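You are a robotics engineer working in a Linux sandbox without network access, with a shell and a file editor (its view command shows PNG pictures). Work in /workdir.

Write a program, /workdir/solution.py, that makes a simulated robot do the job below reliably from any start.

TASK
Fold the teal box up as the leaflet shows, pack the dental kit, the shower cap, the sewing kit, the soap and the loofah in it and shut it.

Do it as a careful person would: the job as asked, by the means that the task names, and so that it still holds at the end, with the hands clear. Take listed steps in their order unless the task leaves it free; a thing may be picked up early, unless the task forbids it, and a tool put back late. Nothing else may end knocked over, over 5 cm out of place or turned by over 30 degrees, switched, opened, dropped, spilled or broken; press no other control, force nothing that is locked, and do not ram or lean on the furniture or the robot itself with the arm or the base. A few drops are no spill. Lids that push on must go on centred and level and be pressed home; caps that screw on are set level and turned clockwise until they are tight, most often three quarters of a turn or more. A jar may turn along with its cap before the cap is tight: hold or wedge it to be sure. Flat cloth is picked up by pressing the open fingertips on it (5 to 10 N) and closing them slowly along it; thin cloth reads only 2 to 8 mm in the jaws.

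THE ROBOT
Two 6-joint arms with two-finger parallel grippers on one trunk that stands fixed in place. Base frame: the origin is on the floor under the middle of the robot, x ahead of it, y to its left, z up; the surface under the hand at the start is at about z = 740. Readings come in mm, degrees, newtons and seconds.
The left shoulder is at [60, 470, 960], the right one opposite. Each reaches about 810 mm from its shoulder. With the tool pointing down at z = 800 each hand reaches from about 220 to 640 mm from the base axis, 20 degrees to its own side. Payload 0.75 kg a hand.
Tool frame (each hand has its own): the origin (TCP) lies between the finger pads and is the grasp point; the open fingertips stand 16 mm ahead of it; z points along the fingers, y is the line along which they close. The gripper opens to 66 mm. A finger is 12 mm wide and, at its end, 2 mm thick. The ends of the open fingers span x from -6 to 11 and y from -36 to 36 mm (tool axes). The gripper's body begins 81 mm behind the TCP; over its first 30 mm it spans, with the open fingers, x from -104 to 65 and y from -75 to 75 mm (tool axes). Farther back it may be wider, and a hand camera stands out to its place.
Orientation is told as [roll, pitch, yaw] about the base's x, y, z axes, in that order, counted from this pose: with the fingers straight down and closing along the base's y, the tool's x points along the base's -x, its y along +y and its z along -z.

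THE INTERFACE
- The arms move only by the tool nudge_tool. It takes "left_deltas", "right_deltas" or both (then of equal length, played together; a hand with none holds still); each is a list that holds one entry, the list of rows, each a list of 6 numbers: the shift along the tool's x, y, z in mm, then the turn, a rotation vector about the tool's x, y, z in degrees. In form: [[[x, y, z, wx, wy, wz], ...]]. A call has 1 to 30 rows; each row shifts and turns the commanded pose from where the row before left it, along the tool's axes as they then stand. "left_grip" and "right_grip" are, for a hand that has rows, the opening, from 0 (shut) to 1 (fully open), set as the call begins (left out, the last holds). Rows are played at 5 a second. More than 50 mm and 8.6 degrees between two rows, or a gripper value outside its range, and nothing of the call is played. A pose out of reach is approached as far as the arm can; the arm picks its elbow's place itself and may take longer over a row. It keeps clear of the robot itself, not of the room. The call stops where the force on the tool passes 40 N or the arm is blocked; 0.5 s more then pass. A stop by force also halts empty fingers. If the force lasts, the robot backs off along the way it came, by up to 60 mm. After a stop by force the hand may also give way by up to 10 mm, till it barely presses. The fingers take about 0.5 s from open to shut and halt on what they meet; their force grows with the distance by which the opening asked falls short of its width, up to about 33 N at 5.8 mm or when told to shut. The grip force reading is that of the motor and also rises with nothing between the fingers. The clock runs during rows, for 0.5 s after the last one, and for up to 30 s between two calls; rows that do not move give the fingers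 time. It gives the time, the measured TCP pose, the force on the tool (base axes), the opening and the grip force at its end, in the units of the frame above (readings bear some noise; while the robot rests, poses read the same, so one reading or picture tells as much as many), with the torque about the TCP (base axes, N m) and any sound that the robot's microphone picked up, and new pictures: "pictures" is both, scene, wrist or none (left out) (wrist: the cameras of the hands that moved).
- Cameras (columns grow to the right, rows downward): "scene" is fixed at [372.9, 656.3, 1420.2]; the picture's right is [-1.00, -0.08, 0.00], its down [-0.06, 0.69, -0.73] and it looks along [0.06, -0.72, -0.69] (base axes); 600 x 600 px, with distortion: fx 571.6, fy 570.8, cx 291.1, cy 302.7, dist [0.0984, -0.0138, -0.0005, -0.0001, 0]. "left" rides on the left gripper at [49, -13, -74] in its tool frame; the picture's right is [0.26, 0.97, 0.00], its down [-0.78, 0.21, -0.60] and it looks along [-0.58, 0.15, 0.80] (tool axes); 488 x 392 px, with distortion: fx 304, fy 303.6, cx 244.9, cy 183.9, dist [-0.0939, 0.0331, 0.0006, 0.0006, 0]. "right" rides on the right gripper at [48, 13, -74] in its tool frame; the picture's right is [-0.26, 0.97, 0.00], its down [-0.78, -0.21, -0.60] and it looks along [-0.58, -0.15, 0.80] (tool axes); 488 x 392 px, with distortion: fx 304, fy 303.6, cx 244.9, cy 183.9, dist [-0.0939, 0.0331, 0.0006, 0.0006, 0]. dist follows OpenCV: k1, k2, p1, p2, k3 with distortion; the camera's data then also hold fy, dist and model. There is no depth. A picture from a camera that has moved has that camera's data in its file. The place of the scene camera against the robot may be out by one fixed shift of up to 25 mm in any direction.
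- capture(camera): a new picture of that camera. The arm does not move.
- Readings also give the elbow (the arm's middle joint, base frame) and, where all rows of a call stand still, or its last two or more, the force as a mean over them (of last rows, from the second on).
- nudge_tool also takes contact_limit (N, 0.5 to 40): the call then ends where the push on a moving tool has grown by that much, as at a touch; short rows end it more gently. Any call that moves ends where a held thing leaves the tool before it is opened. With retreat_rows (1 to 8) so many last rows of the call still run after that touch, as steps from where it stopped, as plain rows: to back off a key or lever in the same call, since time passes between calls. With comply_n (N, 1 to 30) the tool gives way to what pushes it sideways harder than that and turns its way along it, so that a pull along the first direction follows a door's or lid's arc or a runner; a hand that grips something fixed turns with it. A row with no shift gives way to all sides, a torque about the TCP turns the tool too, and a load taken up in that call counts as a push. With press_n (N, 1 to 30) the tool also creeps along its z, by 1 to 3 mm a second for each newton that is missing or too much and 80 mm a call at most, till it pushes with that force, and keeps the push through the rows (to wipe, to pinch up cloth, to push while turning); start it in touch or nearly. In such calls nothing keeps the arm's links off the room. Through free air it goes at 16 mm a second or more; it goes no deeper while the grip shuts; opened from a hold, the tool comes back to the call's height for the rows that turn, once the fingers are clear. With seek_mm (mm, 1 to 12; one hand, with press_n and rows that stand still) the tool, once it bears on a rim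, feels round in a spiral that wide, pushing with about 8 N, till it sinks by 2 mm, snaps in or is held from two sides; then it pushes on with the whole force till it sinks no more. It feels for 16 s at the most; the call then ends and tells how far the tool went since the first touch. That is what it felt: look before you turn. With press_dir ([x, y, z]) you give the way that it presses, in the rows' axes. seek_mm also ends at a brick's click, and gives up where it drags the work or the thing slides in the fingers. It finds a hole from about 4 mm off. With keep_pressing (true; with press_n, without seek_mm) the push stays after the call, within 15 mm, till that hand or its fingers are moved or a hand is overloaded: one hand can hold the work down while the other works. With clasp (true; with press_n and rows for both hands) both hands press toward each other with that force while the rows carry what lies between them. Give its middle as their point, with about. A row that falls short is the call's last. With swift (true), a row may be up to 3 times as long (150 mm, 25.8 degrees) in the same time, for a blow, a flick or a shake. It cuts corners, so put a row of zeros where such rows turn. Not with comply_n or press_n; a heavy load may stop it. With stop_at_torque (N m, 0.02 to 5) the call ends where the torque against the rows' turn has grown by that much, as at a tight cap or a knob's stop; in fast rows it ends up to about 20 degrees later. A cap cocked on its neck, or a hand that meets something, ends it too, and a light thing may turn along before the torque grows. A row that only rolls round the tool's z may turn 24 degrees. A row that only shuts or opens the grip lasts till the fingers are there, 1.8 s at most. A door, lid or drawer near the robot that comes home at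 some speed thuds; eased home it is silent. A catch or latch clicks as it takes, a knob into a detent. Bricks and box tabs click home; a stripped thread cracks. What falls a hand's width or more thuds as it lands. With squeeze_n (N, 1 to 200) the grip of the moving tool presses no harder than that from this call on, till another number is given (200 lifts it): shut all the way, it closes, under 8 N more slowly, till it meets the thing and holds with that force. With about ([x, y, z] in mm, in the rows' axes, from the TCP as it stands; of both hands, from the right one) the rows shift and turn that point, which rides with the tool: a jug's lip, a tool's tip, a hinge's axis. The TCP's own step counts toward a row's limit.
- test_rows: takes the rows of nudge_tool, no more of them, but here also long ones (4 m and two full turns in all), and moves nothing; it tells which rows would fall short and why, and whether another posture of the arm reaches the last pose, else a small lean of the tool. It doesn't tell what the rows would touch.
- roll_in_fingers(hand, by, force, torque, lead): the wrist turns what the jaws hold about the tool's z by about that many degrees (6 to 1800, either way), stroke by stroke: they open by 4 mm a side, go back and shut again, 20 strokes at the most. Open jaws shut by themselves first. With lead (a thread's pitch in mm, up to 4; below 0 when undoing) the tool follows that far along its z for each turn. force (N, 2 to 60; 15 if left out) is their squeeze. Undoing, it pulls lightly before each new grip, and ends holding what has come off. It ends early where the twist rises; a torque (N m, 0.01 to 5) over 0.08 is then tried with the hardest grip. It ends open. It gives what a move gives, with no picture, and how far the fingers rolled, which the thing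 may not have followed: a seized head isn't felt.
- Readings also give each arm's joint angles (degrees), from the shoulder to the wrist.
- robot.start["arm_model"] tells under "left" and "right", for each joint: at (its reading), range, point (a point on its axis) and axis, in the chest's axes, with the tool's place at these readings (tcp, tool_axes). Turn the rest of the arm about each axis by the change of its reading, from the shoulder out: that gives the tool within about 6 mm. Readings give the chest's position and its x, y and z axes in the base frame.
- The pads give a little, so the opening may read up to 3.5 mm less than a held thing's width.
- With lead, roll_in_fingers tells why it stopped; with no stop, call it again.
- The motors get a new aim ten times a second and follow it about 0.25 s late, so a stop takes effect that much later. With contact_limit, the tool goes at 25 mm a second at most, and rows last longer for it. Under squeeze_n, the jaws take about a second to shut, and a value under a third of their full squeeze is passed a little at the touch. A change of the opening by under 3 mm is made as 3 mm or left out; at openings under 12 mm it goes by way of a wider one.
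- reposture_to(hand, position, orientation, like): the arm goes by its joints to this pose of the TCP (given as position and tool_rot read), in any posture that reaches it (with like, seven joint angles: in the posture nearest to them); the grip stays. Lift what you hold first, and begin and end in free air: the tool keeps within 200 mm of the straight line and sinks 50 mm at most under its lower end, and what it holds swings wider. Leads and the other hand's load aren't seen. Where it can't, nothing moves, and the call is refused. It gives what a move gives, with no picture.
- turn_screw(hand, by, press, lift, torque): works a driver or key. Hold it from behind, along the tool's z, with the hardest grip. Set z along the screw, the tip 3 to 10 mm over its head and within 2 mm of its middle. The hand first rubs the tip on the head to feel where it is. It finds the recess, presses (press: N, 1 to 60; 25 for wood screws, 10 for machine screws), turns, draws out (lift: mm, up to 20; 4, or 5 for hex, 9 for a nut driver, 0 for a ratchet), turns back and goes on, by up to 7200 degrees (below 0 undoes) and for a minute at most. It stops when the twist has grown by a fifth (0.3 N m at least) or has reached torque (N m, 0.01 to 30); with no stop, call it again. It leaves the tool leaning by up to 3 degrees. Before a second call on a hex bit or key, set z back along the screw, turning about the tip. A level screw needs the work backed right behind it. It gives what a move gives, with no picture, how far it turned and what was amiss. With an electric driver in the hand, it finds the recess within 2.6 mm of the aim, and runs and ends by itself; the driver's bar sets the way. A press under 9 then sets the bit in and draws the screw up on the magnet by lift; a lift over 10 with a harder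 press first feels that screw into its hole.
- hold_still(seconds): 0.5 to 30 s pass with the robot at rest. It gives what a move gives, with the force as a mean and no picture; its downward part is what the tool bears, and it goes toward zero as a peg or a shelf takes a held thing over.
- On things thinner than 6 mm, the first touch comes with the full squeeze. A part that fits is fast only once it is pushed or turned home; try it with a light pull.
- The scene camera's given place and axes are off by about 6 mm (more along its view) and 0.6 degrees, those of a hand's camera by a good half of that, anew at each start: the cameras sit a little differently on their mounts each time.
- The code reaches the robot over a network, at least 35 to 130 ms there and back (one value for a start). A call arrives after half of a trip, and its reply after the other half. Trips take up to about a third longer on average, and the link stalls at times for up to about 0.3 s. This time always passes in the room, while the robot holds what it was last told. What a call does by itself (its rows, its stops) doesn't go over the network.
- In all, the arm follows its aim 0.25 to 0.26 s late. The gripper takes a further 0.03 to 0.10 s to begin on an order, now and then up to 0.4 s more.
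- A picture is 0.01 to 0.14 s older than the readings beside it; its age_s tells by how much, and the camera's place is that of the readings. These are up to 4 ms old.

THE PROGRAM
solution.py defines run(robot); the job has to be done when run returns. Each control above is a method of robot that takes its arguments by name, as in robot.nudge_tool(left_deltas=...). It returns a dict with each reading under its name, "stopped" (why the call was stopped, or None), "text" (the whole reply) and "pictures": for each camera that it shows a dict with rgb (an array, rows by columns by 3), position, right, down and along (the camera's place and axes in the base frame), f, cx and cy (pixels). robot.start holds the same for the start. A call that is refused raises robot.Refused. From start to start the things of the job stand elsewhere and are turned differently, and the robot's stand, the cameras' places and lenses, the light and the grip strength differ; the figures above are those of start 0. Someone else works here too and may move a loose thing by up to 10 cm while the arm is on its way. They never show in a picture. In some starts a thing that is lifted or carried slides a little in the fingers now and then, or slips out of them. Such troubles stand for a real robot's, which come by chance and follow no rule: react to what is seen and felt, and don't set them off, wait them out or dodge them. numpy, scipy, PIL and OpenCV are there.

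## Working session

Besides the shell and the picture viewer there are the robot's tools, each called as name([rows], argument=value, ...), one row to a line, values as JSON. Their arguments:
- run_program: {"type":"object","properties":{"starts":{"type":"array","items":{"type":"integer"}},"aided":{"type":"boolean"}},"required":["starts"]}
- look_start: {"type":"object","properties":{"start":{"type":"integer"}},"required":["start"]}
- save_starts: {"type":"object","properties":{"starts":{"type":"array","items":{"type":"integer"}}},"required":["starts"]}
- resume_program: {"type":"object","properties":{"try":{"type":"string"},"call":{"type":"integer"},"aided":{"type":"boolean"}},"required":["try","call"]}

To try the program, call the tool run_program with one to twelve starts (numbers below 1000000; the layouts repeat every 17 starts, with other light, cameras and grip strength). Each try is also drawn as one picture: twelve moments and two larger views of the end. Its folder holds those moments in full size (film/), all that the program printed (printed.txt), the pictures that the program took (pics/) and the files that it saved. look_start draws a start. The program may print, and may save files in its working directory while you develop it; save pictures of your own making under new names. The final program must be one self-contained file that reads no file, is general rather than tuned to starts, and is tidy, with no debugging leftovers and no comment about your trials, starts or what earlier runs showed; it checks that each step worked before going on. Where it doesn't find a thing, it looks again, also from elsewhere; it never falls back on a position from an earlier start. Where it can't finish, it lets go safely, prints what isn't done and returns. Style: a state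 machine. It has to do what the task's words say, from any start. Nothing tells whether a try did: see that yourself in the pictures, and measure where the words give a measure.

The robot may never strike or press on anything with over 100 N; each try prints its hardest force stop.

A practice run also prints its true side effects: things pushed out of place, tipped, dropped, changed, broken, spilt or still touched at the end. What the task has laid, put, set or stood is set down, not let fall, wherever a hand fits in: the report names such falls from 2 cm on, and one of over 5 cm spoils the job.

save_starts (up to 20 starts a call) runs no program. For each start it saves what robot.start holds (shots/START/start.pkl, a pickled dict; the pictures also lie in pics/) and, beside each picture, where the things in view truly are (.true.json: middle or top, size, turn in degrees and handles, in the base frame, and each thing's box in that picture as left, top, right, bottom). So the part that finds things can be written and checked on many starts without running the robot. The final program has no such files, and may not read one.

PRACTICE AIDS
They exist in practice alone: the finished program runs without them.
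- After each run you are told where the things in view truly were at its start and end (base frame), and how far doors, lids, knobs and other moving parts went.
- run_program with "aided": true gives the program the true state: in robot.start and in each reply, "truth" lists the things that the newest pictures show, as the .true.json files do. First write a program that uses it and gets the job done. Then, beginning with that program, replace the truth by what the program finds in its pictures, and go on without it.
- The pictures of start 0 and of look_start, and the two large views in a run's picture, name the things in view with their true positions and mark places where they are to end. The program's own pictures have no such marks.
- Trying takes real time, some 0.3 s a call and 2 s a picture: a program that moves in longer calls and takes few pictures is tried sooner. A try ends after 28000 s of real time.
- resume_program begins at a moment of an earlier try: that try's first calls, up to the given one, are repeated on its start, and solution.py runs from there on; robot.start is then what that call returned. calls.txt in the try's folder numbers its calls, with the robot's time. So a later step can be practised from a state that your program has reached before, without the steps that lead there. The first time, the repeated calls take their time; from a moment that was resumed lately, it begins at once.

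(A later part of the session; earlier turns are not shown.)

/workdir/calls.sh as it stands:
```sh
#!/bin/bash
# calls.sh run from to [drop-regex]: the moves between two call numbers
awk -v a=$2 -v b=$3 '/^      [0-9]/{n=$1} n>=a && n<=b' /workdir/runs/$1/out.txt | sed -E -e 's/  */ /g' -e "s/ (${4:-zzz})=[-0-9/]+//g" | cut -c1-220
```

```bash
cd /workdir && cat src/p5_strokes.py
```

```text
# ------------------------------------------------------------------ the folds
# A stroke is given in the frame of a crease: u across it and out, v along it, w up.

OUTER, INNER = (0, OPEN / 2, TIP), (0, -OPEN / 2 - 1, TIP)
ACROSS = rigid((0, 0, 0), [[0, 1, 0], [1, 0, 0], [0, 0, -1]])
ROLL = 16

# The hand goes through the poses while its point pushes with the force; then it does what the duty names.
Move = namedtuple('Move', 'poses force point grip mm rows duty')


def move(*poses, force=(0, 0, 0), point=OUTER, grip=None, mm=6, rows=1, duty=None):
    return Move(poses, np.array(force, float), np.array(point, float), grip, mm, rows, duty)


def pad(u, v, w, lean=0, roll=0, yaw=0, point=OUTER):
    """The tool pose that has this point of a finger at u, v, w, with the jaws across the crease."""
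    return shift(u, v, w) @ rot('z', yaw) @ rot('x', roll) @ rot('y', lean) @ ACROSS @ shift(*-np.array(point, float))


def at_rest(angle):
    """The angle to which a crease springs back from this one."""
    return .585 * angle - 4.5


def corner(s):
    """The corner of the fingertip that has got under the card."""
    return 6 * s, OPEN / 2, TIP - 12 * sind(ROLL)


def on_edge(u, w, lean, s):
    return pad(u, 12.5 * s, w, lean, -ROLL * s, 10 * s, corner(s))


def on_face(r, angle, s, lean=7):
    lean, roll = np.interp(angle, (105, 165), (lean, max(25, lean + 8))), np.interp(angle, (105, 165), (ROLL, 10))
    return pad(r * cosd(angle) + 1.5 * sind(angle), 6 * s, 1.5 + r * sind(angle) - 1.5 * cosd(angle), lean, -roll * s)


def get_under(length, s, push, lean=7):
    """One corner of a fingertip lifts the card's edge by friction, and the other walks in under it."""
    first, u, w = (-6 * s, OPEN / 2, TIP), length - push / 4, 12 * sind(ROLL)

    def at(u, w, roll, yaw=-10):
        return pad(u, 0, w, lean, roll * s, yaw * s, first)

    return [move(at(length + 12, 45, 3), grip=OPEN),
            move(at(length + 8, 12, 3), mm=9, duty='aim'),
            move(at(length + 7, 0, 3), mm=4),
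            move(force=(0, 0, -6), point=first, rows=2, duty='feel'),
            move(at(length + 7, 2, 3), at(length + 1, -.5, 3), point=first, mm=2),
            move(at(u, 0, 3), force=(-push, 0, -4), point=first, mm=2, rows=3, duty='edge'),
            move(at(u, w / 2, -ROLL / 2), force=(-push, 0, -3), point=first, duty='stay low'),
            move(at(u, w, -ROLL), force=(-push, 0, -3), point=first, duty='stay low'),
            move(at(u, w, -ROLL, 0), on_edge(u, w + 1, lean, s), force=(-push, 0, 0), point=corner(s), mm=25, duty='rise')]


def lift(length, start, s, push, lean):
    """Raises a panel by its edge from where it rests to 55 degrees."""
    def at(angle, out=0):
        return on_edge((length - 2) * cosd(angle) + 1.5 * sind(angle) + out, length * sind(angle), lean + min(8, angle / 1.5), s)

    first = np.degrees(5 / length)
    if start < first:
        moves = get_under(length, s, push, lean)
    else:
        below = max(min(start, 55) - 2 * first, first / 2)
        moves = [move(shift(z=55) @ at(below, 12), grip=OPEN), move(at(below, 12), mm=12)]
    angles = [a for a in (2 * first, 3.2 * first, 25, 35, 45, 55) if a > min(start, 54)]
    return moves + [move(*map(at, angles), force=(-.8 * push, 0, 0), point=corner(s), mm=length / 13)]


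def bend(length, r, start, top, press, s, lean):
    """Folds a short panel over to the top angle, so that it springs back to about upright."""
    moves = lift(length, start, s, 10, lean)
    for angles, force in (((78,), (-5, 0, -1)), ((95, 115), (-6, 0, -3)), ((130, 145), (-4, 0, -6)), ((160, 176), (-1, 0, -press))):
        if angles[0] < top:
            moves.append(move(*[on_face(r, min(a, top), s, lean) for a in angles], force=force))
    last = moves[-1]
    back = [on_face(r, a, s, lean) for a in (150, 125, 100, 80, 60) if at_rest(top) - 30 < a < top]
    return moves + [move(force=last.force, rows=10, duty='gauge'), move(*back, mm=10), move(shift(z=60) @ back[-1], mm=25)]


def twist_ear(start, turn, tilt):
    """Pinches an ear by its upper edge and twists it far round; u, v, w are those of its upright hinge."""
    def at(angle, w=38):
        return rot('z', angle * turn) @ pad(0, 40 * turn, w, roll=tilt * turn, point=MID)

    start = min(start + 15, 80) if start > 10 else -20
    return [move(at(start, 85), grip=60 if start < 60 else 36),
            move(at(start, 62), mm=9, duty='aim'),
            move(at(start), mm=9),
            move(grip=0, rows=3, duty='pinched'),
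            move(*map(at, np.linspace(start, 168, 12)[1:]), mm=25),
            move(rows=8, duty='pinched'),
            move(*map(at, np.linspace(168, 90, 6)[1:]), mm=25),
            move(grip=30, rows=2),
            move(at(90, 95), mm=25)]


def raise_front(front, turn, s):
    """Breaks the double crease at the top of the front wall, then raises the wall."""
    def at(u, w, lean):
        return pad(u, 6 * s, w, lean, -8 * s)

    if turn > 25:
        u = max(51 * cosd(front) + 57 * cosd(front + turn), 56) + 14
        moves = [move(at(u, 90, 8), grip=OPEN), move(at(u, 22, 8), at(62, 30, 5), mm=10)]
    else:
        moves = get_under(107.7, s, 7) + [
            move(on_edge(105, 12, 10, s), on_edge(102, 24, 15, s), on_edge(96, 36, 15, s), force=(-5, 0, 0), point=corner(s), mm=5),
            move(on_edge(84, 40, 8, s), on_edge(74, 38, 5, s), force=(-7, 0, -2), point=corner(s), mm=5)]
    return moves + [move(at(55, 37, 0), at(33, 32, 4), force=(-6, 0, -2), mm=5),
                    move(force=(-5, 0, -2), rows=3),
                    move(at(50, 35, 6), at(74, 28, 12), at(68, 12, 20), mm=9),
                    move(at(58, 4, 22), force=(-5, 0, -1), mm=5),
                    move(at(56, 9, 22), at(53, 17, 22), force=(-7, 0, 3), mm=5),
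                    move(at(48, 29, 22), at(40, 39, 22), at(27, 49, 22), force=(-7, 0, -1.5), mm=5),
                    move(at(50, 40, 18), at(66, 28, 12), mm=12),
                    move(at(70, 110, 12), mm=25)]


def roll_over(front, roll):
    """One finger holds the front wall upright while the other rolls the inner wall over the ears and into the slots."""
    def outer(u, w, lean, opening):
        return pad(u, 0, w, lean, roll, point=(0, opening / 2, TIP))

    def under(angle):
        r = np.interp(angle, (20, 85), (46, 41))
        return outer(r * cosd(angle), 1.5 + r * sind(angle), np.interp(angle, (10, 85), (20, 42)), OPEN)

    def astride(opening, w, lean=0, u=1.5, force=(0, 0, 0), **options):
        return move(outer(u, w, lean, max(opening, 10)), grip=opening, force=force, point=MID, **options)

    start = np.clip(front - 12, 8, 50)
    clear = under(start) @ shift(y=9)
    return [move(clear @ shift(z=-85), grip=OPEN),
            move(clear @ shift(z=-55), mm=10, duty='aim'),
            move(clear, mm=12),
            move(*map(under, np.linspace(start, 85, 7)), force=(-5, 0, 0)),
            *[astride(opening, 42, 42, 3, (-5, 0, -1)) for opening in (59, 52, 45, 39)],
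            astride(39, 43, 24, 2, (-4, 0, -2)),
            astride(39, 37, 4, force=(-2, 0, -6)),
            astride(32, 30, force=(-2, 0, -8), rows=3),
            astride(32, 5, force=(-2, 0, -7), mm=4),
            astride(22, 5, force=(-1, 0, -4), rows=3),
            astride(13, 5, force=(0, 0, -3), rows=3),
            astride(0, 5, rows=3),
            move(outer(1.5, 5, 7, 10), outer(1.5, 5, -10, 10), point=MID, grip=0, rows=6, duty='click'),
            move(rows=2, duty='gripped'),
            move(grip=30, rows=2),
            move(outer(1.5, 20, 0, 10), outer(1.5, 80, 0, 10), mm=20)]


def press_home(v, roll):
    """Presses the top of the front wall down until its tabs click."""
    def at(w):
        return pad(-7, v, w + 2 * abs(sind(roll)), 0, roll, 90, MID)

    return ([move(at(85), grip=0), move(at(65), mm=7, duty='aim'), move(at(55), mm=4)] +
            [move(force=(0, 0, -n), point=MID, rows=4) for n in (12, 22)] + [move(at(65), mm=5), move(at(110), mm=25)])


def tip_up(start, lean, roll):
    """Bends the crease of the back wall, which is held flat, by pushing the tray over by its front wall."""
    def at(angle, out=0):
        return shift(*apply(rot('y', angle), (-175 - out, 0, 35))) @ pad(0, 0, 1.5, -np.interp(angle, (0, 90), (40, lean)), roll, point=MID)

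    def push(*angles, force=8, **options):
        return move(*map(at, angles), force=apply(rot('y', angles[-1]), (force, 0, 0)), point=MID, **options)

    moves = [move(shift(z=60) @ at(start, 16), grip=0), move(at(start, 16), mm=12, duty='aim'), move(at(start), mm=4), push(start, rows=3)]
    moves += [push(a - 10, a, mm=11) for a in (15, 35, 55, 75, 92) if a > start + 10]
    return moves + [push(93, rows=8), push(85, 75, 65, force=6, mm=14), push(55, 45, force=4, mm=12),
                    move(at(45, 12), mm=4), move(shift(z=50) @ at(45, 30), mm=25)]


def shut_lid(back, lid, roll):
    """Draws the lid over by its far corner, squeezes the flap in behind the front wall and presses the lid home."""
    def on(back, lid, inset, lean=0, opening=OPEN):
        a = back + lid
        u = 51.1 * cosd(back) + (163.1 - inset) * cosd(a) + 1.5 * sind(a)
        w = 1.5 + 51.1 * sind(back) + (163.1 - inset) * sind(a) - 1.5 * cosd(a)
        return pad(u, 0, w, lean, roll, point=(0, opening / 2 + 1, TIP))

    def hook(back, lid):
        return shift(z=-22) @ on(back, lid, 0) if back + lid < 90 else on(back, lid, 24)

    def tuck(angle, opening, force=(0, 0, 0), **options):
        angle = max(angle, back + lid)
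        return move(on(87, angle - 87, 50, 149 - angle + .6 * (opening - 49), opening), grip=opening, force=force, point=MID, mm=4, **options)

    swing = [(b, l) for b, l in ((55, 3), (65, 7), (75, 10), (85, 12), (90, 22), (90, 34), (90, 43), (90, 52)) if b + l > back + lid]
    if swing:
        start = shift(10) @ hook(back, lid)
        moves = [move(shift(z=80) @ start, grip=OPEN), move(start, mm=15), move(*[hook(*k) for k in swing], force=(-1, 0, -.5), mm=16)]
    else:
        moves = [move(shift(z=70) @ on(back, lid, 50), grip=OPEN), move(shift(z=25) @ on(back, lid, 50), mm=12)]
    if back + lid < 170:
        moves += [tuck(145, OPEN, np.multiply((1.5, 0, -1.5), bool(swing)), duty='aim'),
                  tuck(148, 58, (4, 0, -2.5), rows=4),
                  tuck(150, 49, (6, 0, -3.5), rows=4, duty='squeeze'),
                  tuck(154, 49, (6, 0, -3), rows=3, duty='squeeze'),
                  tuck(159, 49, (6, 0, -3), rows=3),
                  tuck(169, 49, (6, 0, -2), duty='sunk'),
                  tuck(170, OPEN, (0, 0, -1))]
    return moves + [move(on(86, 89, 51, 5), force=(1, 0, -1.5), mm=4, rows=3, duty='stay low'),
                    move(on(86, 93.5, 52, 7), force=(1, 0, -1.5), mm=3),
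                    move(force=(0, 0, -1.5), rows=10, duty='release'),
                    move(force=(0, 0, -1.5), rows=10),
                    move(shift(z=8) @ on(86, 94, 52, 7), mm=4),
                    move(shift(z=90) @ on(86, 94, 52, 7), mm=25)]
```

```bash
cd /workdir && cat src/p6_plan.py
```

```text
# ------------------------------------------------------------------ planning

SIDES = ['right', 'left']
EARS = [f'{side}_{end}_ear' for end in ('front', 'back') for side in SIDES]
TRAY = SIDES + EARS + ['front', 'top', 'inner']
LID_PARTS = ['right_wing', 'left_wing', 'flap']
STAGES = [SIDES, EARS, ['front'], ['inner'], ['tabs'], ['back'], LID_PARTS]
WALL_TOP = 54.1
ENOUGH, AMPLE = 12, 20

Stroke = namedtuple('Stroke', 'frame moves flip cost')
Plan = namedtuple('Plan', 'score margin hand stroke hold')


def poses_of(stroke):
    return stroke.frame @ np.array([M for m in stroke.moves for M in m.poses]) @ rot('z', stroke.flip)


def pressing(spots, tilts):
    """Poses in which the shut fingers stand on these spots, with the spot and the tilt of each."""
    turns = np.r_[grid([0], [0], range(0, 360, 90)), grid(range(0, 360, 45), tilts, range(0, 360, 90))]
    heading, tilt, spin = np.tile(turns, (len(spots), 1)).T
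    spots = np.repeat(spots, len(turns), 0)
    return shift(*spots.T) @ shift(z=5 * sind(tilt)) @ rot('z', heading) @ rot('y', tilt) @ rot('z', spin) @ shift(z=TIP) @ DOWN, spots, tilt


def snagging(poses):
    """Whether fingers in these poses lie so flat that their thin ends would catch in the card."""
    return abs(poses[..., 2, 1]) > .6


def slippery(poses):
    """Whether fingers that stand in these poses touch with their smooth flank instead of their pads."""
    return poses[..., 2, 0] < -.4


def places_of(rows):
    """The frames of footprints at rows of x, y and yaw."""
    return shift(rows[..., 0], rows[..., 1], TABLE) @ rot('z', rows[..., 2])


def tipping(state, tilt):
    """The states of the box while it is rocked about its back crease to this tilt."""
    return [BOX.state(state, tilt=t) for t in np.linspace(state[4], tilt, int(np.ceil(abs(tilt - state[4]) / 4)) + 1)]


def wall_grips(state):
    """Poses that pinch a standing wall of the box, in the frame of its base, each with a cost."""
    walls = [(side, 0, state[BOX.index(side)]) for side in SIDES if state[BOX.index(side)] > 65]
    if state[BOX.index('top')] > 80:
        walls.append(('front', -3.4, 90))
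    level = BOX.state(unplaced(state), tilt=0)
    return [(BOX.crease(level, wall) @ rot('y', 90 - angle) @ pad(u, v, 30, roll=roll, point=MID) @ rot('z', flip),
             abs(v) / 25 + abs(roll) / 10 + 5 * (wall == 'front'))
            for wall, u, angle in walls for v, roll, flip in grid((-45, 0, 45), range(-45, 46, 15), (0, 180))]


class Step:
    """One fold of the box in this state: the strokes that make it, and where the other hand may hold the box down.

    All is given in the frame of the box's footprint.
    """

    def __init__(self, name, state):
        self.name = name
        self.before = BOX.state(unplaced(state), tilt=state[BOX.index('back')] * (name in LID_PARTS + ['back']))
        self.strokes, self.spots, self.press, self.tilts = [], None, 0, (20, 35, 50)
        self.swept, self.failures, self.clearance, self.share = [], [], 3, .8
        kind = ('side' if name in SIDES else 'ear' if name in EARS else 'lid_part' if name in LID_PARTS else name)
        self.after = BOX.state(self.before, **getattr(self, 'design_' + kind)())
        self.states = [self.before, *self.swept, self.after]
        self.keys = np.array([P[np.linspace(0, len(P) - 1, 14).round().astype(int)] for P in map(poses_of, self.strokes)])
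        self.cost = np.array([[s.cost] for s in self.strokes], float)
        self.pair = 99 + 0 * self.cost
        if self.press:
            self.choose_holds()

    def vary(self, failures, slips):
        """Has what has failed tried in another way, and a hand that has slipped off the front wall stand farther in."""
        self.cost = self.cost + np.random.default_rng(failures).uniform(0, 6 * min(failures, 2), self.cost.shape)
        if self.name == 'shut':
            self.holds = shift(y=min(slips, 3)) @ self.holds

    def angle(self, part):
        return self.before[BOX.index(part)]

    def achieved(self, state, lenient):
        """Whether the box in this state shows the fold."""
        def angle(*parts):
            return sum(state[BOX.index(part)] for part in parts)

        if self.name in ('inner', 'tabs'):
            return angle('front') > 78 and angle('top', 'inner') > 160
        if self.name == 'shut':
            return angle('back', 'lid') > 174 and angle('flap') > 80
        least = {'front': 12, 'back': 24, 'flap': 40}.get(self.name, 85.5 if self.name in SIDES and not lenient else 80)
        return angle(self.name) > least and (self.name != 'front' or angle('top', 'inner') > 48)

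    def add(self, frame, moves, cost=0):
        self.strokes += [Stroke(frame, moves, flip, cost) for flip in (0, 180)]

    def sweep(self, part, passed, failed):
        self.swept += [BOX.state(self.before, **{part: a}) for a in passed]
        self.failures += [BOX.state(self.before, **{part: a}) for a in failed]

    def design_side(self):
        crease = BOX.crease(self.before, self.name)
        for v, s, lean in itertools.product((-58, 0, 58), (1, -1), (7, 22)):
            self.add(crease @ shift(y=v - 6 * s), bend(51.5, 42, self.angle(self.name), 166, 15, s, lean), abs(v) / 30 + lean / 5)
        self.spots, self.press = grid(range(-60, 61, 30), (-110, -60, -30, 0, 30, 60, 110), [3]), 22
        self.sweep(self.name, (45, 125, 165), range(0, 80, 12))
        return {self.name: 88, self.name + '_front_ear': -36, self.name + '_back_ear': -36}

    def design_ear(self):
        x, y = BOX.hinges[BOX.names.index(self.name)][:2, 3]
        turn = np.sign(x * y)
        for tilt in (0, 12):
            self.add(shift(x, y) @ rot('z', 0 if x > 0 else 180), twist_ear(self.angle(self.name), turn, tilt), tilt / 6)
        self.spots, self.press = grid((-75, -35, 0, 35, 75), (-178, -155, -115, -55, -20, 20, 55, 115, 160, 200), [3]), 15
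        self.sweep(self.name, (30, 160), range(-40, 60, 15))
        return {self.name: 90}

    def design_front(self):
        for v, s in itertools.product((-12, 0, 12), (1, -1)):
            moves = raise_front(self.angle('front'), self.angle('top') + self.angle('inner'), s)
            self.add(BOX.crease(self.before, 'front') @ shift(y=v - 6 * s), moves, abs(v) / 8)
        self.spots, self.press = grid(range(-60, 61, 20), (0, 20, 40, 55), [3]), 20
        self.swept = [BOX.state(self.before, front=60, top=45, inner=20)]
        self.failures = [BOX.state(self.before, front=f, top=t, inner=t) for f in (0, 25) for t in (0, 12, 25, 40) if f + t < 65]
        return dict(front=29, top=45, inner=20)

    def design_inner(self):
        for v, roll in itertools.product((-10, 0, 10), (-12, 0, 12)):
            self.add(BOX.crease(self.before, 'front') @ shift(y=v), roll_over(self.angle('front'), roll), abs(v) / 6 + abs(roll) / 4)
        self.spots, self.press = grid(range(-60, 61, 20), (15, 35, 55), [3]), 20
        self.swept = [BOX.state(self.before, front=88, top=45, inner=20)]
        self.failures = [BOX.state(self.before, front=f, top=t, inner=t) for f in (20, 45, 65, 80) for t in (33, 52, 70)]
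        return dict(dict.fromkeys(TRAY, 90), top=82, inner=97)

    def design_tabs(self):
        for v, roll in itertools.product((-20, 0, 20), (-20, 0, 20)):
            self.add(BOX.crease(self.before, 'front') @ shift(y=v), press_home(v, roll), abs(v) / 10 + abs(roll) / 4)
        self.failures = [BOX.state(self.before, front=f, top=50, inner=55) for f in (45, 60, 80)]
        return dict.fromkeys(TRAY, 90)

    def design_back(self):
        def tipped(*angles):
            return [BOX.state(self.before, back=a, tilt=a) for a in angles]

        crease = BOX.crease(tipped(0)[0], 'back')
        for v, lean, roll in itertools.product((-35, 0, 35), (15, 40), (-25, 0, 25)):
            self.add(crease @ shift(y=v), tip_up(max(0, self.angle('back')), lean, roll), abs(v) / 20 + abs(roll) / 8 + lean / 20)
        self.spots, self.press, self.tilts = grid((-18, 0, 18), (108, 116), [3]), 20, (35, 50)
        self.swept, self.failures = tipped(25, 70, 92), tipped(0, 12, 24, 48) + [BOX.state(self.before, back=45, tilt=0)]
        return dict(back=36, tilt=36)

    def design_lid_part(self):
        self.before[BOX.index('lid')] = 0
        top, offsets = (105, (-45, 0, 45)) if self.name == 'flap' else (172, (-20, 0, 20))
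        for v, s, lean in itertools.product(offsets, (1, -1), (7, 22)):
            self.add(BOX.crease(self.before, self.name) @ shift(y=v), bend(43.3, 32, self.angle(self.name), top, 9, s, lean), abs(v) / 30 + lean / 5)
        self.spots, self.press = grid(range(-60, 61, 30), (195, 220, 250, 275) + (110, 160) * (self.name != 'flap'), [3]), 20
        self.sweep(self.name, (45, 90, top), range(0, int(at_rest(top)) - 10, 12))
        return {self.name: at_rest(top)}

    def design_shut(self):
        for v, roll in itertools.product((-45, -15, 15, 45), (-24, -12, 0, 12, 24)):
            moves = shut_lid(self.angle('back'), self.angle('lid'), roll)
            self.add(BOX.crease(self.before, 'back') @ shift(y=v), moves, abs(v) / 30 + abs(roll) / 5)
        self.spots, self.press, self.tilts = grid(range(-45, 46, 15), [-80], [WALL_TOP]), 18, (50, 62)
        self.clearance, self.share = 4.5, .45
        self.swept = [BOX.state(self.before, back=90, lid=a, flap=f) for a, f in ((0, 58), (30, 58), (56, 58), (66, 90), (80, 90))]
        self.failures = [BOX.state(self.before, back=b, lid=a, flap=90 if a + b > 160 else 58) for b in (47, 70, 88) for a in range(0, 85, 10)]
        if self.angle('back') + self.angle('lid') > 160:
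            self.before[BOX.index('flap')] = 90
        return dict(back=90, lid=90, flap=90, right_wing=92, left_wing=92)

    def within_reach(self, places):
        """A quick test of places for the box: whether the wrists could be near enough to the shoulders."""
        def near(hand, poses):
            wrists = poses[..., :3, 3] - HAND * poses[..., :3, 2]
            shoulders = np.einsum('nji,nj->ni', places[:, :3, :3], SHOULDER[hand] - places[:, :3, 3])
            return np.any([(norm(shoulders[:, None] - w) < 592).all(1) for w in wrists], 0)

        return np.any([near(hand, self.keys) & (near(other, self.holds[::3, None]) if self.press else True) for hand, other in OTHER.items()], 0)

    def choose_holds(self):
        """Keeps the poses of the holding hand that are clear of the card and of the working hand."""
        holds, spots, tilt = pressing(self.spots, self.tilts)
        balls = hand_balls(0)
        card = [block for s in self.states[:-1] for block in BOX.blocks(s)]
        clear = gap(placed(balls[balls[:, 2] < 0], holds), card + [(shift(z=-500), TABLE_TOP[1])]) >= self.clearance
        clear &= ~snagging(holds)
        holds, spots, tilt = holds[clear], spots[clear], tilt[clear]
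        hull, radii = placed(HULL, holds)
        pair = np.array([np.min([apart(placed(HULL, M), (hull, radii)) for M in keys[::2]], 0) for keys in self.keys])
        offside = np.array([abs(apply(inv(s.frame), spots)[:, 1]) for s in self.strokes]) * (self.name not in EARS)
        pair[offside > (62 if self.name == 'shut' else 90)] = -99
        used = pair.max(0) >= ENOUGH
        self.holds, self.spots, self.pair = holds[used], spots[used], pair[:, used]
        self.cost = self.cost + (tilt / 7 + offside / 8 + 10 * slippery(holds))[:, used]


class Chart:
    """The places to which the box in this state can slide, as rows of x, y and yaw, with the ways there."""

    def __init__(self, room, state):
        self.room, self.state, self.walled = room, state, bool(wall_grips(state))
        here = state[[0, 1, 3]]
        cells = grid(range(-30, 31), range(-45, 46), range(-30, 31) if self.walled else [0])
        rows = here + cells * [16, 16, 6]
        reached = np.min([norm(rows[:, :2] - at[:2]) for at in SHOULDER.values()], 0) < 760
        cells = cells[reached & (rows[:, 0] > min(230, here[0] - 1)) & (abs(rows[:, 1] - 60) < max(330, abs(here[1] - 60) + 1)) | ~cells.any(1)]
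        cells = cells[np.argsort(norm(cells), kind='stable')]
        clear = room.fits(state, places_of(here + cells * [16, 16, 6]))
        free = clear >= min(6, clear[0] - 2)
        self.rows = here + cells[free] * [16, 16, 6]
        i, j = cKDTree(cells[free]).query_pairs(1.8, output_type='ndarray').T
        lengths = norm((self.rows[i] - self.rows[j]) * [1, 1, 2]) * (1 + 6 / np.clip(clear[free][j], 2, 30))
        graph = csr_matrix((lengths, (i, j)), shape=(len(self.rows),) * 2)
        self.far, self.before = csgraph.dijkstra(graph, False, 0, return_predecessors=True)

    def way(self, k):
        """The states of the box along a smooth way to a place."""
        way = [k]
        while way[-1]:
            way.append(self.before[way[-1]])
        way = self.rows[way[::-1]]
        for _ in range(30 * (len(way) > 2)):
            smooth = (way[:-2] + way[1:-1] + way[2:]) / 3
            ok = self.room.fits(self.state, places_of(smooth)) >= np.minimum(self.room.fits(self.state, places_of(way[1:-1])), 16)
            way[1:-1][ok] = smooth[ok]
        return [BOX.state(self.state, x=x, y=y, yaw=yaw) for x, y, yaw in way]


class Room:
    """The table with what stands on it; tells where the box may lie and how the hands can work on it."""

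    def __init__(self, desk, leaflet, offsets):
        self.desk, self.board, self.offsets = stand(desk), [], offsets
        behind = walls(self.desk, {0: DESK[0] - 10, 90: DESK[1] - 10, -90: DESK[1] - 10})
        self.fixtures = leaflet_blocks(stand(leaflet), 10) + [wall for wall in behind if gap((np.array([*SHOULDER.values()]), 600), [wall]) < 0]

    def inside(self, points):
        """How far points lie within the table's edges."""
        return (DESK - abs(apply(inv(self.desk), points)[..., :2])).min(-1)

    def fits(self, state, places):
        """The room (mm) around the box in this state when its footprint is at these places."""
        if len(places) > 2000:
            return np.concatenate([self.fits(state, part) for part in np.array_split(places, len(places) // 1000)])
        rim = BOX.rim_points(BOX.frames(unplaced(state)))[::7]
        raised = rim[rim[:, 2] > 12]
        room = gap((apply(places, rim), 0), self.fixtures + self.board + [COLUMN])
        if len(raised):
            room = np.minimum(room, gap((apply(places, raised), 0), [DECK]))
        middle = (0, 200 if state[4] > 20 else 0, 0)
        return np.minimum(room, self.inside(apply(places, [middle])[..., 0, :]) - 50)

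    def free(self, hand, poses, opening=OPEN, board=True, sunk=0):
        """The room left to a hand at work, which keeps off the board too unless it works there."""
        room = reach(hand, poses, self.offsets[hand], sunk)
        near = room > 0
        balls = arm_balls(hand, poses[near], hand_balls(opening))
        room[near] = np.minimum(room[near], gap(balls, self.fixtures + self.board * board) + 4)
        return room

    def plan(self, step, place, least=ENOUGH, thorough=True):
        """The best way to do a step with the box at this place, if there is one."""
        keys, plans = place @ step.keys, []
        tips = apply(keys, [MID])[..., 0, :]
        footed = np.where(tips[..., 2] < TABLE + 12, self.inside(tips) - 10, 99).min(1)
        for hand, other in OTHER.items():
            margin = np.minimum(np.minimum(self.free(hand, keys).min(1) * unbroken(hand, keys), footed)[:, None], step.pair)
            if step.press:
                margin[:, (margin.max(0) < least) | (self.inside(apply(place, step.spots)) < 25)] = -99
                used = margin.max(0) >= least
                margin[:, used] = np.minimum(margin[:, used], self.free(other, place @ step.holds[used], 0, sunk=12))
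            score = np.where(margin < least, -np.inf, np.minimum(margin, 28) - step.cost)
            for k in np.argsort(-score, axis=None)[:30 if thorough else 1]:
                i, j = np.unravel_index(k, score.shape)
                if score[i, j] == -np.inf:
                    break
                hold, m = step.holds[j] if step.press else None, min(margin[i, j], 28)
                if step.press and thorough:
                    m = min(m, apart(arm_balls(hand, keys[i]), arm_balls(other, place @ hold)).min())
                if m >= least:
                    plans.append(Plan(m - step.cost[i, j], m, hand, step.strokes[i], hold))
        return max(plans, key=lambda p: p.score, default=None)

    def roomy(self, states, chart):
        """The numbers of the places on a chart where these states of the box fit, shuffled, each with a value."""
        places = places_of(chart.rows)
        clear = np.where(np.isfinite(chart.far), 30., 0)
        for s in states:
            ok = clear >= ENOUGH
            clear[ok] = np.minimum(clear[ok], self.fits(s, places[ok]))
        fitting = np.random.default_rng(0).permutation(np.flatnonzero(clear >= ENOUGH))
        return fitting, (clear / 3 - chart.far / 35)[fitting]

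    def workplaces(self, step, chart):
        """Values and numbers of places on a chart where a step can be done."""
        places, rated = places_of(chart.rows), []
        fitting, values = self.roomy(step.states[::-1], chart)
        near = step.within_reach(places[fitting])
        for k, value in zip(fitting[near][:2000], values[near]):
            plan = len(rated) < 120 and self.plan(step, places[k], AMPLE - 4, False)
            if plan:
                rated.append((value + 2 * plan.score, k))
        return [(value, k) for value, k in sorted(rated, reverse=True)[:60] if self.plan(step, places[k], AMPLE - 4)]

    def ranked(self, rated, steps, chart):
        """The numbers of rated places, the best first: those where as many of these steps as may be can follow."""
        def worth(value, k):
            plans = (self.suits(step, places_of(chart.rows[k]), AMPLE - 4, False) for step in steps)
            return value + sum(6 + plan.score / 3 for plan in itertools.takewhile(bool, plans))

        return [k for _, k in sorted(rated, key=lambda pair: -worth(*pair))]

    def suits(self, step, place, least=ENOUGH, thorough=True):
        """Like plan, where the box also has room for the step."""
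        if min(self.fits(s, place[None])[0] for s in step.states) >= least - 8:
            return self.plan(step, place, least, thorough)

    def best_hand(self, paths, costs, opening, board=True):
        """The hand and the number of the path that it can follow best, if there is any."""
        margins = np.array([self.free(hand, paths, opening, board).min(1) * unbroken(hand, paths) for hand in HANDS])
        score = np.where(margins >= ENOUGH, np.minimum(margins, 28) - costs, -np.inf)
        h, k = np.unravel_index(score.argmax(), score.shape)
        return (HANDS[h], k) if score[h, k] > -np.inf else None

    def legs(self, states):
        """Hands with their paths that pinch a wall and take the box through these states, and the state after each."""
        grips, costs = map(np.array, zip(*wall_grips(states[0])))
        paths = np.array([BOX.frames(s)[0] for s in states]) @ grips[:, None]
        legs, first = [], 0
        while first < len(states) - 1:
            margins = np.array([self.free(hand, paths[:, first:], 36) for hand in HANDS])
            jumps = np.array([abs(np.diff(ik(hand, paths[:, first:]), axis=1)).max(-1) > 60 for hand in HANDS])
            margins = np.minimum.accumulate(np.where(np.insert(jumps, 0, False, -1), 0, margins), -1)
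            steady = [s[4] in (states[0][4], states[-1][4]) for s in states[first:]]
            ends = np.flatnonzero((margins >= ENOUGH + 2).any((0, 1)) & steady)
            if not ends.any() or len(legs) == 4:
                return None
            h, k = np.unravel_index(np.argmax(np.minimum(margins[..., ends[-1]], 28) - costs - 99 * (margins[..., ends[-1]] < ENOUGH)), margins.shape[:2])
            legs.append((HANDS[h], paths[k, first:first + ends[-1] + 1], states[first + ends[-1]]))
            first += ends[-1]
        return legs

    def slide(self, spots, way, blocks, gripping):
        """A hand and its path that set the shut fingers on one of the spots, clear of the blocks, and take them along a way."""
        poses, spots, tilt = pressing(spots, (15, 30, 42, 52))
        clear = np.min([gap(placed(hand_balls(0), shift(z=z) @ poses), blocks) for z in (0, 15, 30)], 0)
        usable = (clear > 3) & (gap(placed(hand_balls(0)[1:7], poses), [TABLE_TOP]) > 0) & ~((slippery(poses) | snagging(poses)) & gripping)
        cost = tilt / 6 + norm(spots - spots.mean(0)) / 25 - np.minimum(clear, 18)
        paths = shift(*way.T) @ poses[usable, None]
        best = usable.any() and self.best_hand(paths[:, ::max(1, len(way) // 4)], cost[usable], 0, False)
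        return (best[0], paths[best[1]]) if best else None

    def shove(self, board, heading, distance, turn, blocks):
        """A hand and its path that push the board by its edge: in line with its middle, or so far aside that it turns as wanted."""
        way, aside = apply(rot('z', heading), [(1, 0, 0), (0, -1, 0)])
        normals = apply(rot('z', board[3]), [(1, 0, 0), (0, 1, 0), (-1, 0, 0), (0, -1, 0)])
        k = np.argmax(normals @ way / np.tile(BOARD.size[:2], 2))
        slant = normals[k] @ way
        if slant < cosd(29):
            return None
        for off in (np.clip(100 * np.radians(turn) / np.expm1(distance / 170), -25, 25), 0):
            spot = board[:3] + off * aside - way * (BOARD.size[k % 2] / 2 + 16 + off * aside @ normals[k]) / slant
            push = self.slide(spot[None], np.linspace(0, distance + 11 / slant, 9)[:, None] * way, blocks + BOARD.blocks(board), False)
            if push:
                return push
```

```bash
cd /workdir; ./calls.sh 082_start37 268 342 'L|R|lfe|rfe|lbe|rbe|ba'
```

```text
 271 L[-22 55 37] e[-2 0 1] F[1 -1 3] g0 R[-28 -140 96] e[1 0 -1] F[2 1 4] g66 322,118,742/13/0 fr=23 to=9 in=61
 275 L[-19 54 17] e[1 -1 2] F[-3 3 3] g0 322,118,742/13/0 fr=23 to=9 in=61
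 276 L[-20 56 6] e[0 1 0] F[-4 4 2] g0 322,118,742/13/0 fr=23 to=9 in=61
 277 L[-19 55 5] e[1 0 -1] F[-5 4 29] g0 322,118,741/13/0 fr=23 to=9 in=61
 279 R[54 -18 94] e[2 1 -4] F[-4 5 -4] g66 L[-141 -9 5] e[0 1 -1] F[-4 -5 29] g0 322,118,741/13/0 fr=23 to=9 in=61
 280 R[43 -13 70] e[1 0 0] F[5 -4 3] g66 L[-141 -9 5] e[0 1 -1] F[-4 -4 28] g0 322,118,741/13/0 fr=23 to=9 in=61
 281 R[22 -3 21] e[0 0 1] F[5 -5 3] g66 L[-141 -9 5] e[0 1 -1] F[-3 -3 27] g0 322,118,741/13/0 fr=23 to=9 in=61
 282 R[-19 -4 62] e[2 1 -2] F[3 1 0] g66 L[-141 -9 5] e[0 1 -1] F[-6 -2 27] g0 322,118,741/13/0 fr=85 to=9 in=61
 283 R[-19 -5 62] e[0 0 0] F[2 3 3] g59 L[-141 -9 5] e[0 1 -1] F[-5 -3 26] g0 322,118,741/13/0 fr=90 to=9 in=61
 284 R[-17 -4 60] e[0 0 1] F[1 2 3] g52 L[-141 -9 5] e[0 1 -1] F[-5 -3 26] g0 322,118,741/13/0 fr=90 to=9 in=61
 285 R[-14 -4 58] e[0 0 1] F[2 2 2] g45 L[-141 -9 5] e[0 1 -1] F[-5 -4 26] g0 322,118,741/13/0 fr=91 to=10 in=64
 286 R[-12 -4 56] e[-1 0 1] F[2 2 4] g40 L[-141 -9 5] e[0 1 -1] F[-4 -2 26] g0 322,118,741/13/0 fr=91 to=10 in=68
 287 R[-15 -3 49] e[1 -1 -1] F[14 -10 6] g40 L[-141 -8 5] e[0 2 -1] F[-5 -2 26] g0 322,118,741/13/0 fr=90 to=13 in=86
 288 R[-16 -1 35] e[1 0 -4] F[2 0 4] g38 L[-141 -8 5] e[0 2 -1] F[-5 -3 28] g0 322,118,741/13/0 fr=90 to=16 in=112
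 STOP stopped in row 3 (right hand): the held thing left the tool; the commanded pose is now the measured one
 289 R[-13 -1 34] e[0 0 0] F[0 -1 2] g36 L[-141 -9 6] e[0 0 0] F[3 0 2] g0 323,117,741/13/0 fr=89 to=19 in=116
 STOP stopped in row 2 (right hand): the held thing left the tool; the commanded pose is now the measured one
 290 L[-141 -9 6] e[0 0 0] F[2 1 0] g0 323,118,741/13/0 fr=90 to=18 in=119
inner: stopped in row 2 (right hand): the held thing left the tool; the commanded pose is now the measured one
 291 R[-11 -75 34] e[0 -1 0] F[-1 -1 -1] g46 322,116,741/13/0 fr=88 to=16 in=114
 292 R[-12 -75 114] e[0 0 -1] F[1 1 -5] g46 322,118,741/13/0 fr=51 to=9 in=67
 294 L[-19 55 6] e[0 0 0] F[-2 0 -1] g0 322,118,741/13/0 fr=51 to=9 in=67
 295 L[-18 53 72] e[1 -1 1] F[0 0 -5] g0 322,118,742/13/0 fr=51 to=9 in=67
 296 L[-109 114 225] e[0 -1 1] F[0 1 -4] g66 322,118,742/13/0 fr=51 to=9 in=67
 298 R[-158 -68 178] e[-5 1 -1] F[8 13 -1] g66 322,118,742/13/0 fr=51 to=9 in=67
 see 302 box [324.9 115.8 13. 0. ] err [ 2.9 -2.2] -0.0 tilt 0 moved 2 fr=38/51 to=58/9 in=29/67
== 302 t454 real786 fold inner right margin 28
 303 L[-20 56 35] e[0 1 -1] F[-4 4 3] g0 R[-27 -145 105] e[1 -4 -2] F[7 6 -2] g66 322,118,742/13/0 fr=51 to=9 in=67
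 307 L[-21 56 14] e[0 1 -1] F[-4 3 4] g0 322,118,742/13/0 fr=51 to=9 in=67
 308 L[-20 56 6] e[0 1 0] F[-3 3 5] g0 322,118,742/13/0 fr=51 to=9 in=67
 309 L[-20 56 5] e[0 1 -1] F[-4 4 24] g0 322,118,741/13/0 fr=51 to=9 in=67
 311 R[59 -17 104] e[4 1 -3] F[-6 7 -3] g66 L[-142 -10 5] e[-1 0 -1] F[-3 -5 25] g0 322,118,741/13/0 fr=51 to=9 in=67
 312 R[43 -13 79] e[1 -1 -1] F[4 -6 2] g66 L[-142 -10 5] e[0 0 -1] F[-3 -5 25] g0 322,118,741/13/0 fr=51 to=9 in=67
 313 R[11 -4 41] e[-8 -3 10] F[8 -8 11] g66 L[-142 -10 5] e[-1 0 -1] F[-3 -4 25] g0 322,118,741/13/0 fr=64 to=15 in=106
 314 R[-23 -6 66] e[-2 -2 2] F[5 -1 6] g66 L[-142 -10 5] e[0 0 -1] F[-8 -3 28] g0 323,118,741/13/0 fr=90 to=9 in=67
 315 R[-21 -5 63] e[-2 -1 1] F[3 2 4] g59 L[-142 -10 5] e[0 0 -1] F[-8 -3 28] g0 323,118,741/13/0 fr=90 to=9 in=67
 316 R[-18 -5 59] e[-2 -1 0] F[1 3 3] g52 L[-142 -10 5] e[0 0 -1] F[-7 -3 26] g0 323,118,741/13/0 fr=90 to=9 in=67
 317 R[-16 -4 57] e[-2 -1 0] F[2 1 2] g46 L[-142 -10 5] e[0 0 -1] F[-7 -2 26] g0 323,118,741/13/0 fr=90 to=9 in=67
 318 R[-13 -3 56] e[-2 -1 1] F[2 3 3] g39 L[-142 -10 5] e[0 0 -1] F[-7 -3 25] g0 323,118,741/13/0 fr=90 to=9 in=70
 319 R[-16 -4 49] e[0 -2 -1] F[12 -8 2] g39 L[-142 -9 5] e[0 1 -1] F[-7 -4 28] g0 323,118,741/13/0 fr=90 to=12 in=87
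 320 R[-18 -2 35] e[0 -2 -3] F[10 -6 3] g39 L[-141 -9 5] e[0 1 -1] F[-5 -2 26] g0 323,118,741/13/0 fr=90 to=16 in=111
 321 R[-13 -1 25] e[1 -2 -5] F[8 -4 4] g31 L[-141 -9 5] e[0 1 -1] F[-6 -3 27] g0 323,118,741/13/0 fr=89 to=17 in=129
 322 R[-13 -3 5] e[1 -3 1] F[9 -6 16] g30 L[-141 -9 5] e[0 1 -1] F[-7 -2 26] g0 323,118,741/13/0 fr=89 to=16 in=130
 323 R[-13 -3 6] e[-3 -3 1] F[-13 7 0] g30 L[-141 -9 5] e[0 1 -1] F[-5 -6 27] g0 323,118,741/13/0 fr=89 to=13 in=132
 324 R[-12 -3 6] e[-7 -4 1] F[-19 13 -3] g30 L[-141 -9 5] e[1 1 0] F[-3 -6 26] g0 323,118,741/13/0 fr=89 to=12 in=134
 325 R[-11 -4 6] e[-8 -5 1] F[-20 12 -7] g30 L[-140 -10 5] e[2 0 0] F[0 -4 24] g0 323,117,741/13/0 fr=89 to=12 in=134
 326 R[-9 -3 11] e[-5 -4 7] F[18 -13 8] g29 L[-139 -10 6] e[3 0 0] F[-3 -5 29] g0 323,115,743/14/1 fr=91 to=13 in=134
 STOP stopped in row 7 (left hand): the force on the tool passed its limit at 54 N (the readings are from after the stop); the commanded pose is now the measured one
 327 R[-4 -4 8] e[0 0 0] F[9 -6 1] g27 L[-132 -10 15] e[0 0 0] F[0 0 4] g0 323,110,748/14/3 fr=90 to=6 in=142
 328 L[-133 -12 9] e[8 -2 3] F[14 1 24] g0 321,111,744/14/1 fr=90 to=6 in=142
 329 R[-9 0 12] e[-5 -1 8] F[19 -14 9] g27 L[-139 -11 6] e[2 -1 0] F[3 1 28] g0 322,117,744/16/2 fr=91 to=13 in=138
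 330 R[-9 0 12] e[-5 0 8] F[18 -12 8] g27 L[-139 -11 6] e[2 -1 0] F[3 -1 28] g0 322,117,744/16/2 fr=91 to=13 in=138
inner: the card is not between the jaws
 331 R[-9 -73 16] e[1 4 4] F[-2 -3 -4] g42 322,118,743/17/1 fr=86 to=10 in=112
 STOP stopped in row 6 (right hand): the force on the tool passed its limit at 40 N (the readings are from after the stop); the commanded pose is now the measured one
 332 R[-14 -80 29] e[0 0 0] F[4 6 0] g43 320,115,746/15/3 fr=79 to=11 in=109
The right hand is held up: stopped in row 6 (right hand): the force on the tool passed its limit at 40 N (the readings are from after the stop); the commanded pose is now the measured one
 333 L[-24 50 11] e[-4 -5 5] F[-1 1 -5] g0 320,115,745/15/3 fr=79 to=11 in=110
 334 L[-18 44 89] e[2 -10 18] F[-1 0 -6] g0 320,115,745/15/3 fr=78 to=11 in=110
 335 R[-170 -34 158] e[-2 1 -1] F[5 14 -1] g66 306,129,742/11/0 fr=52 in=83
 337 L[-21 -50 244] e[-1 -2 19] F[-6 6 -2] g66 306,129,742/11/0 fr=52 to=9 in=83
 see 341 box [309.3 115.2 10.8 0. ] err [ 3.3 -13.8] -0.2 tilt 0 moved 17 fr=61/52 to=64/9 in=24/83
== 341 t505 real876 fold inner right margin 28
 342 L[0 55 36] e[0 0 1] F[5 -4 -4] g0 R[-16 -142 113] e[2 -3 -4] F[7 6 -3] g66 306,129,742/11/0 fr=52 to=9 in=83
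```

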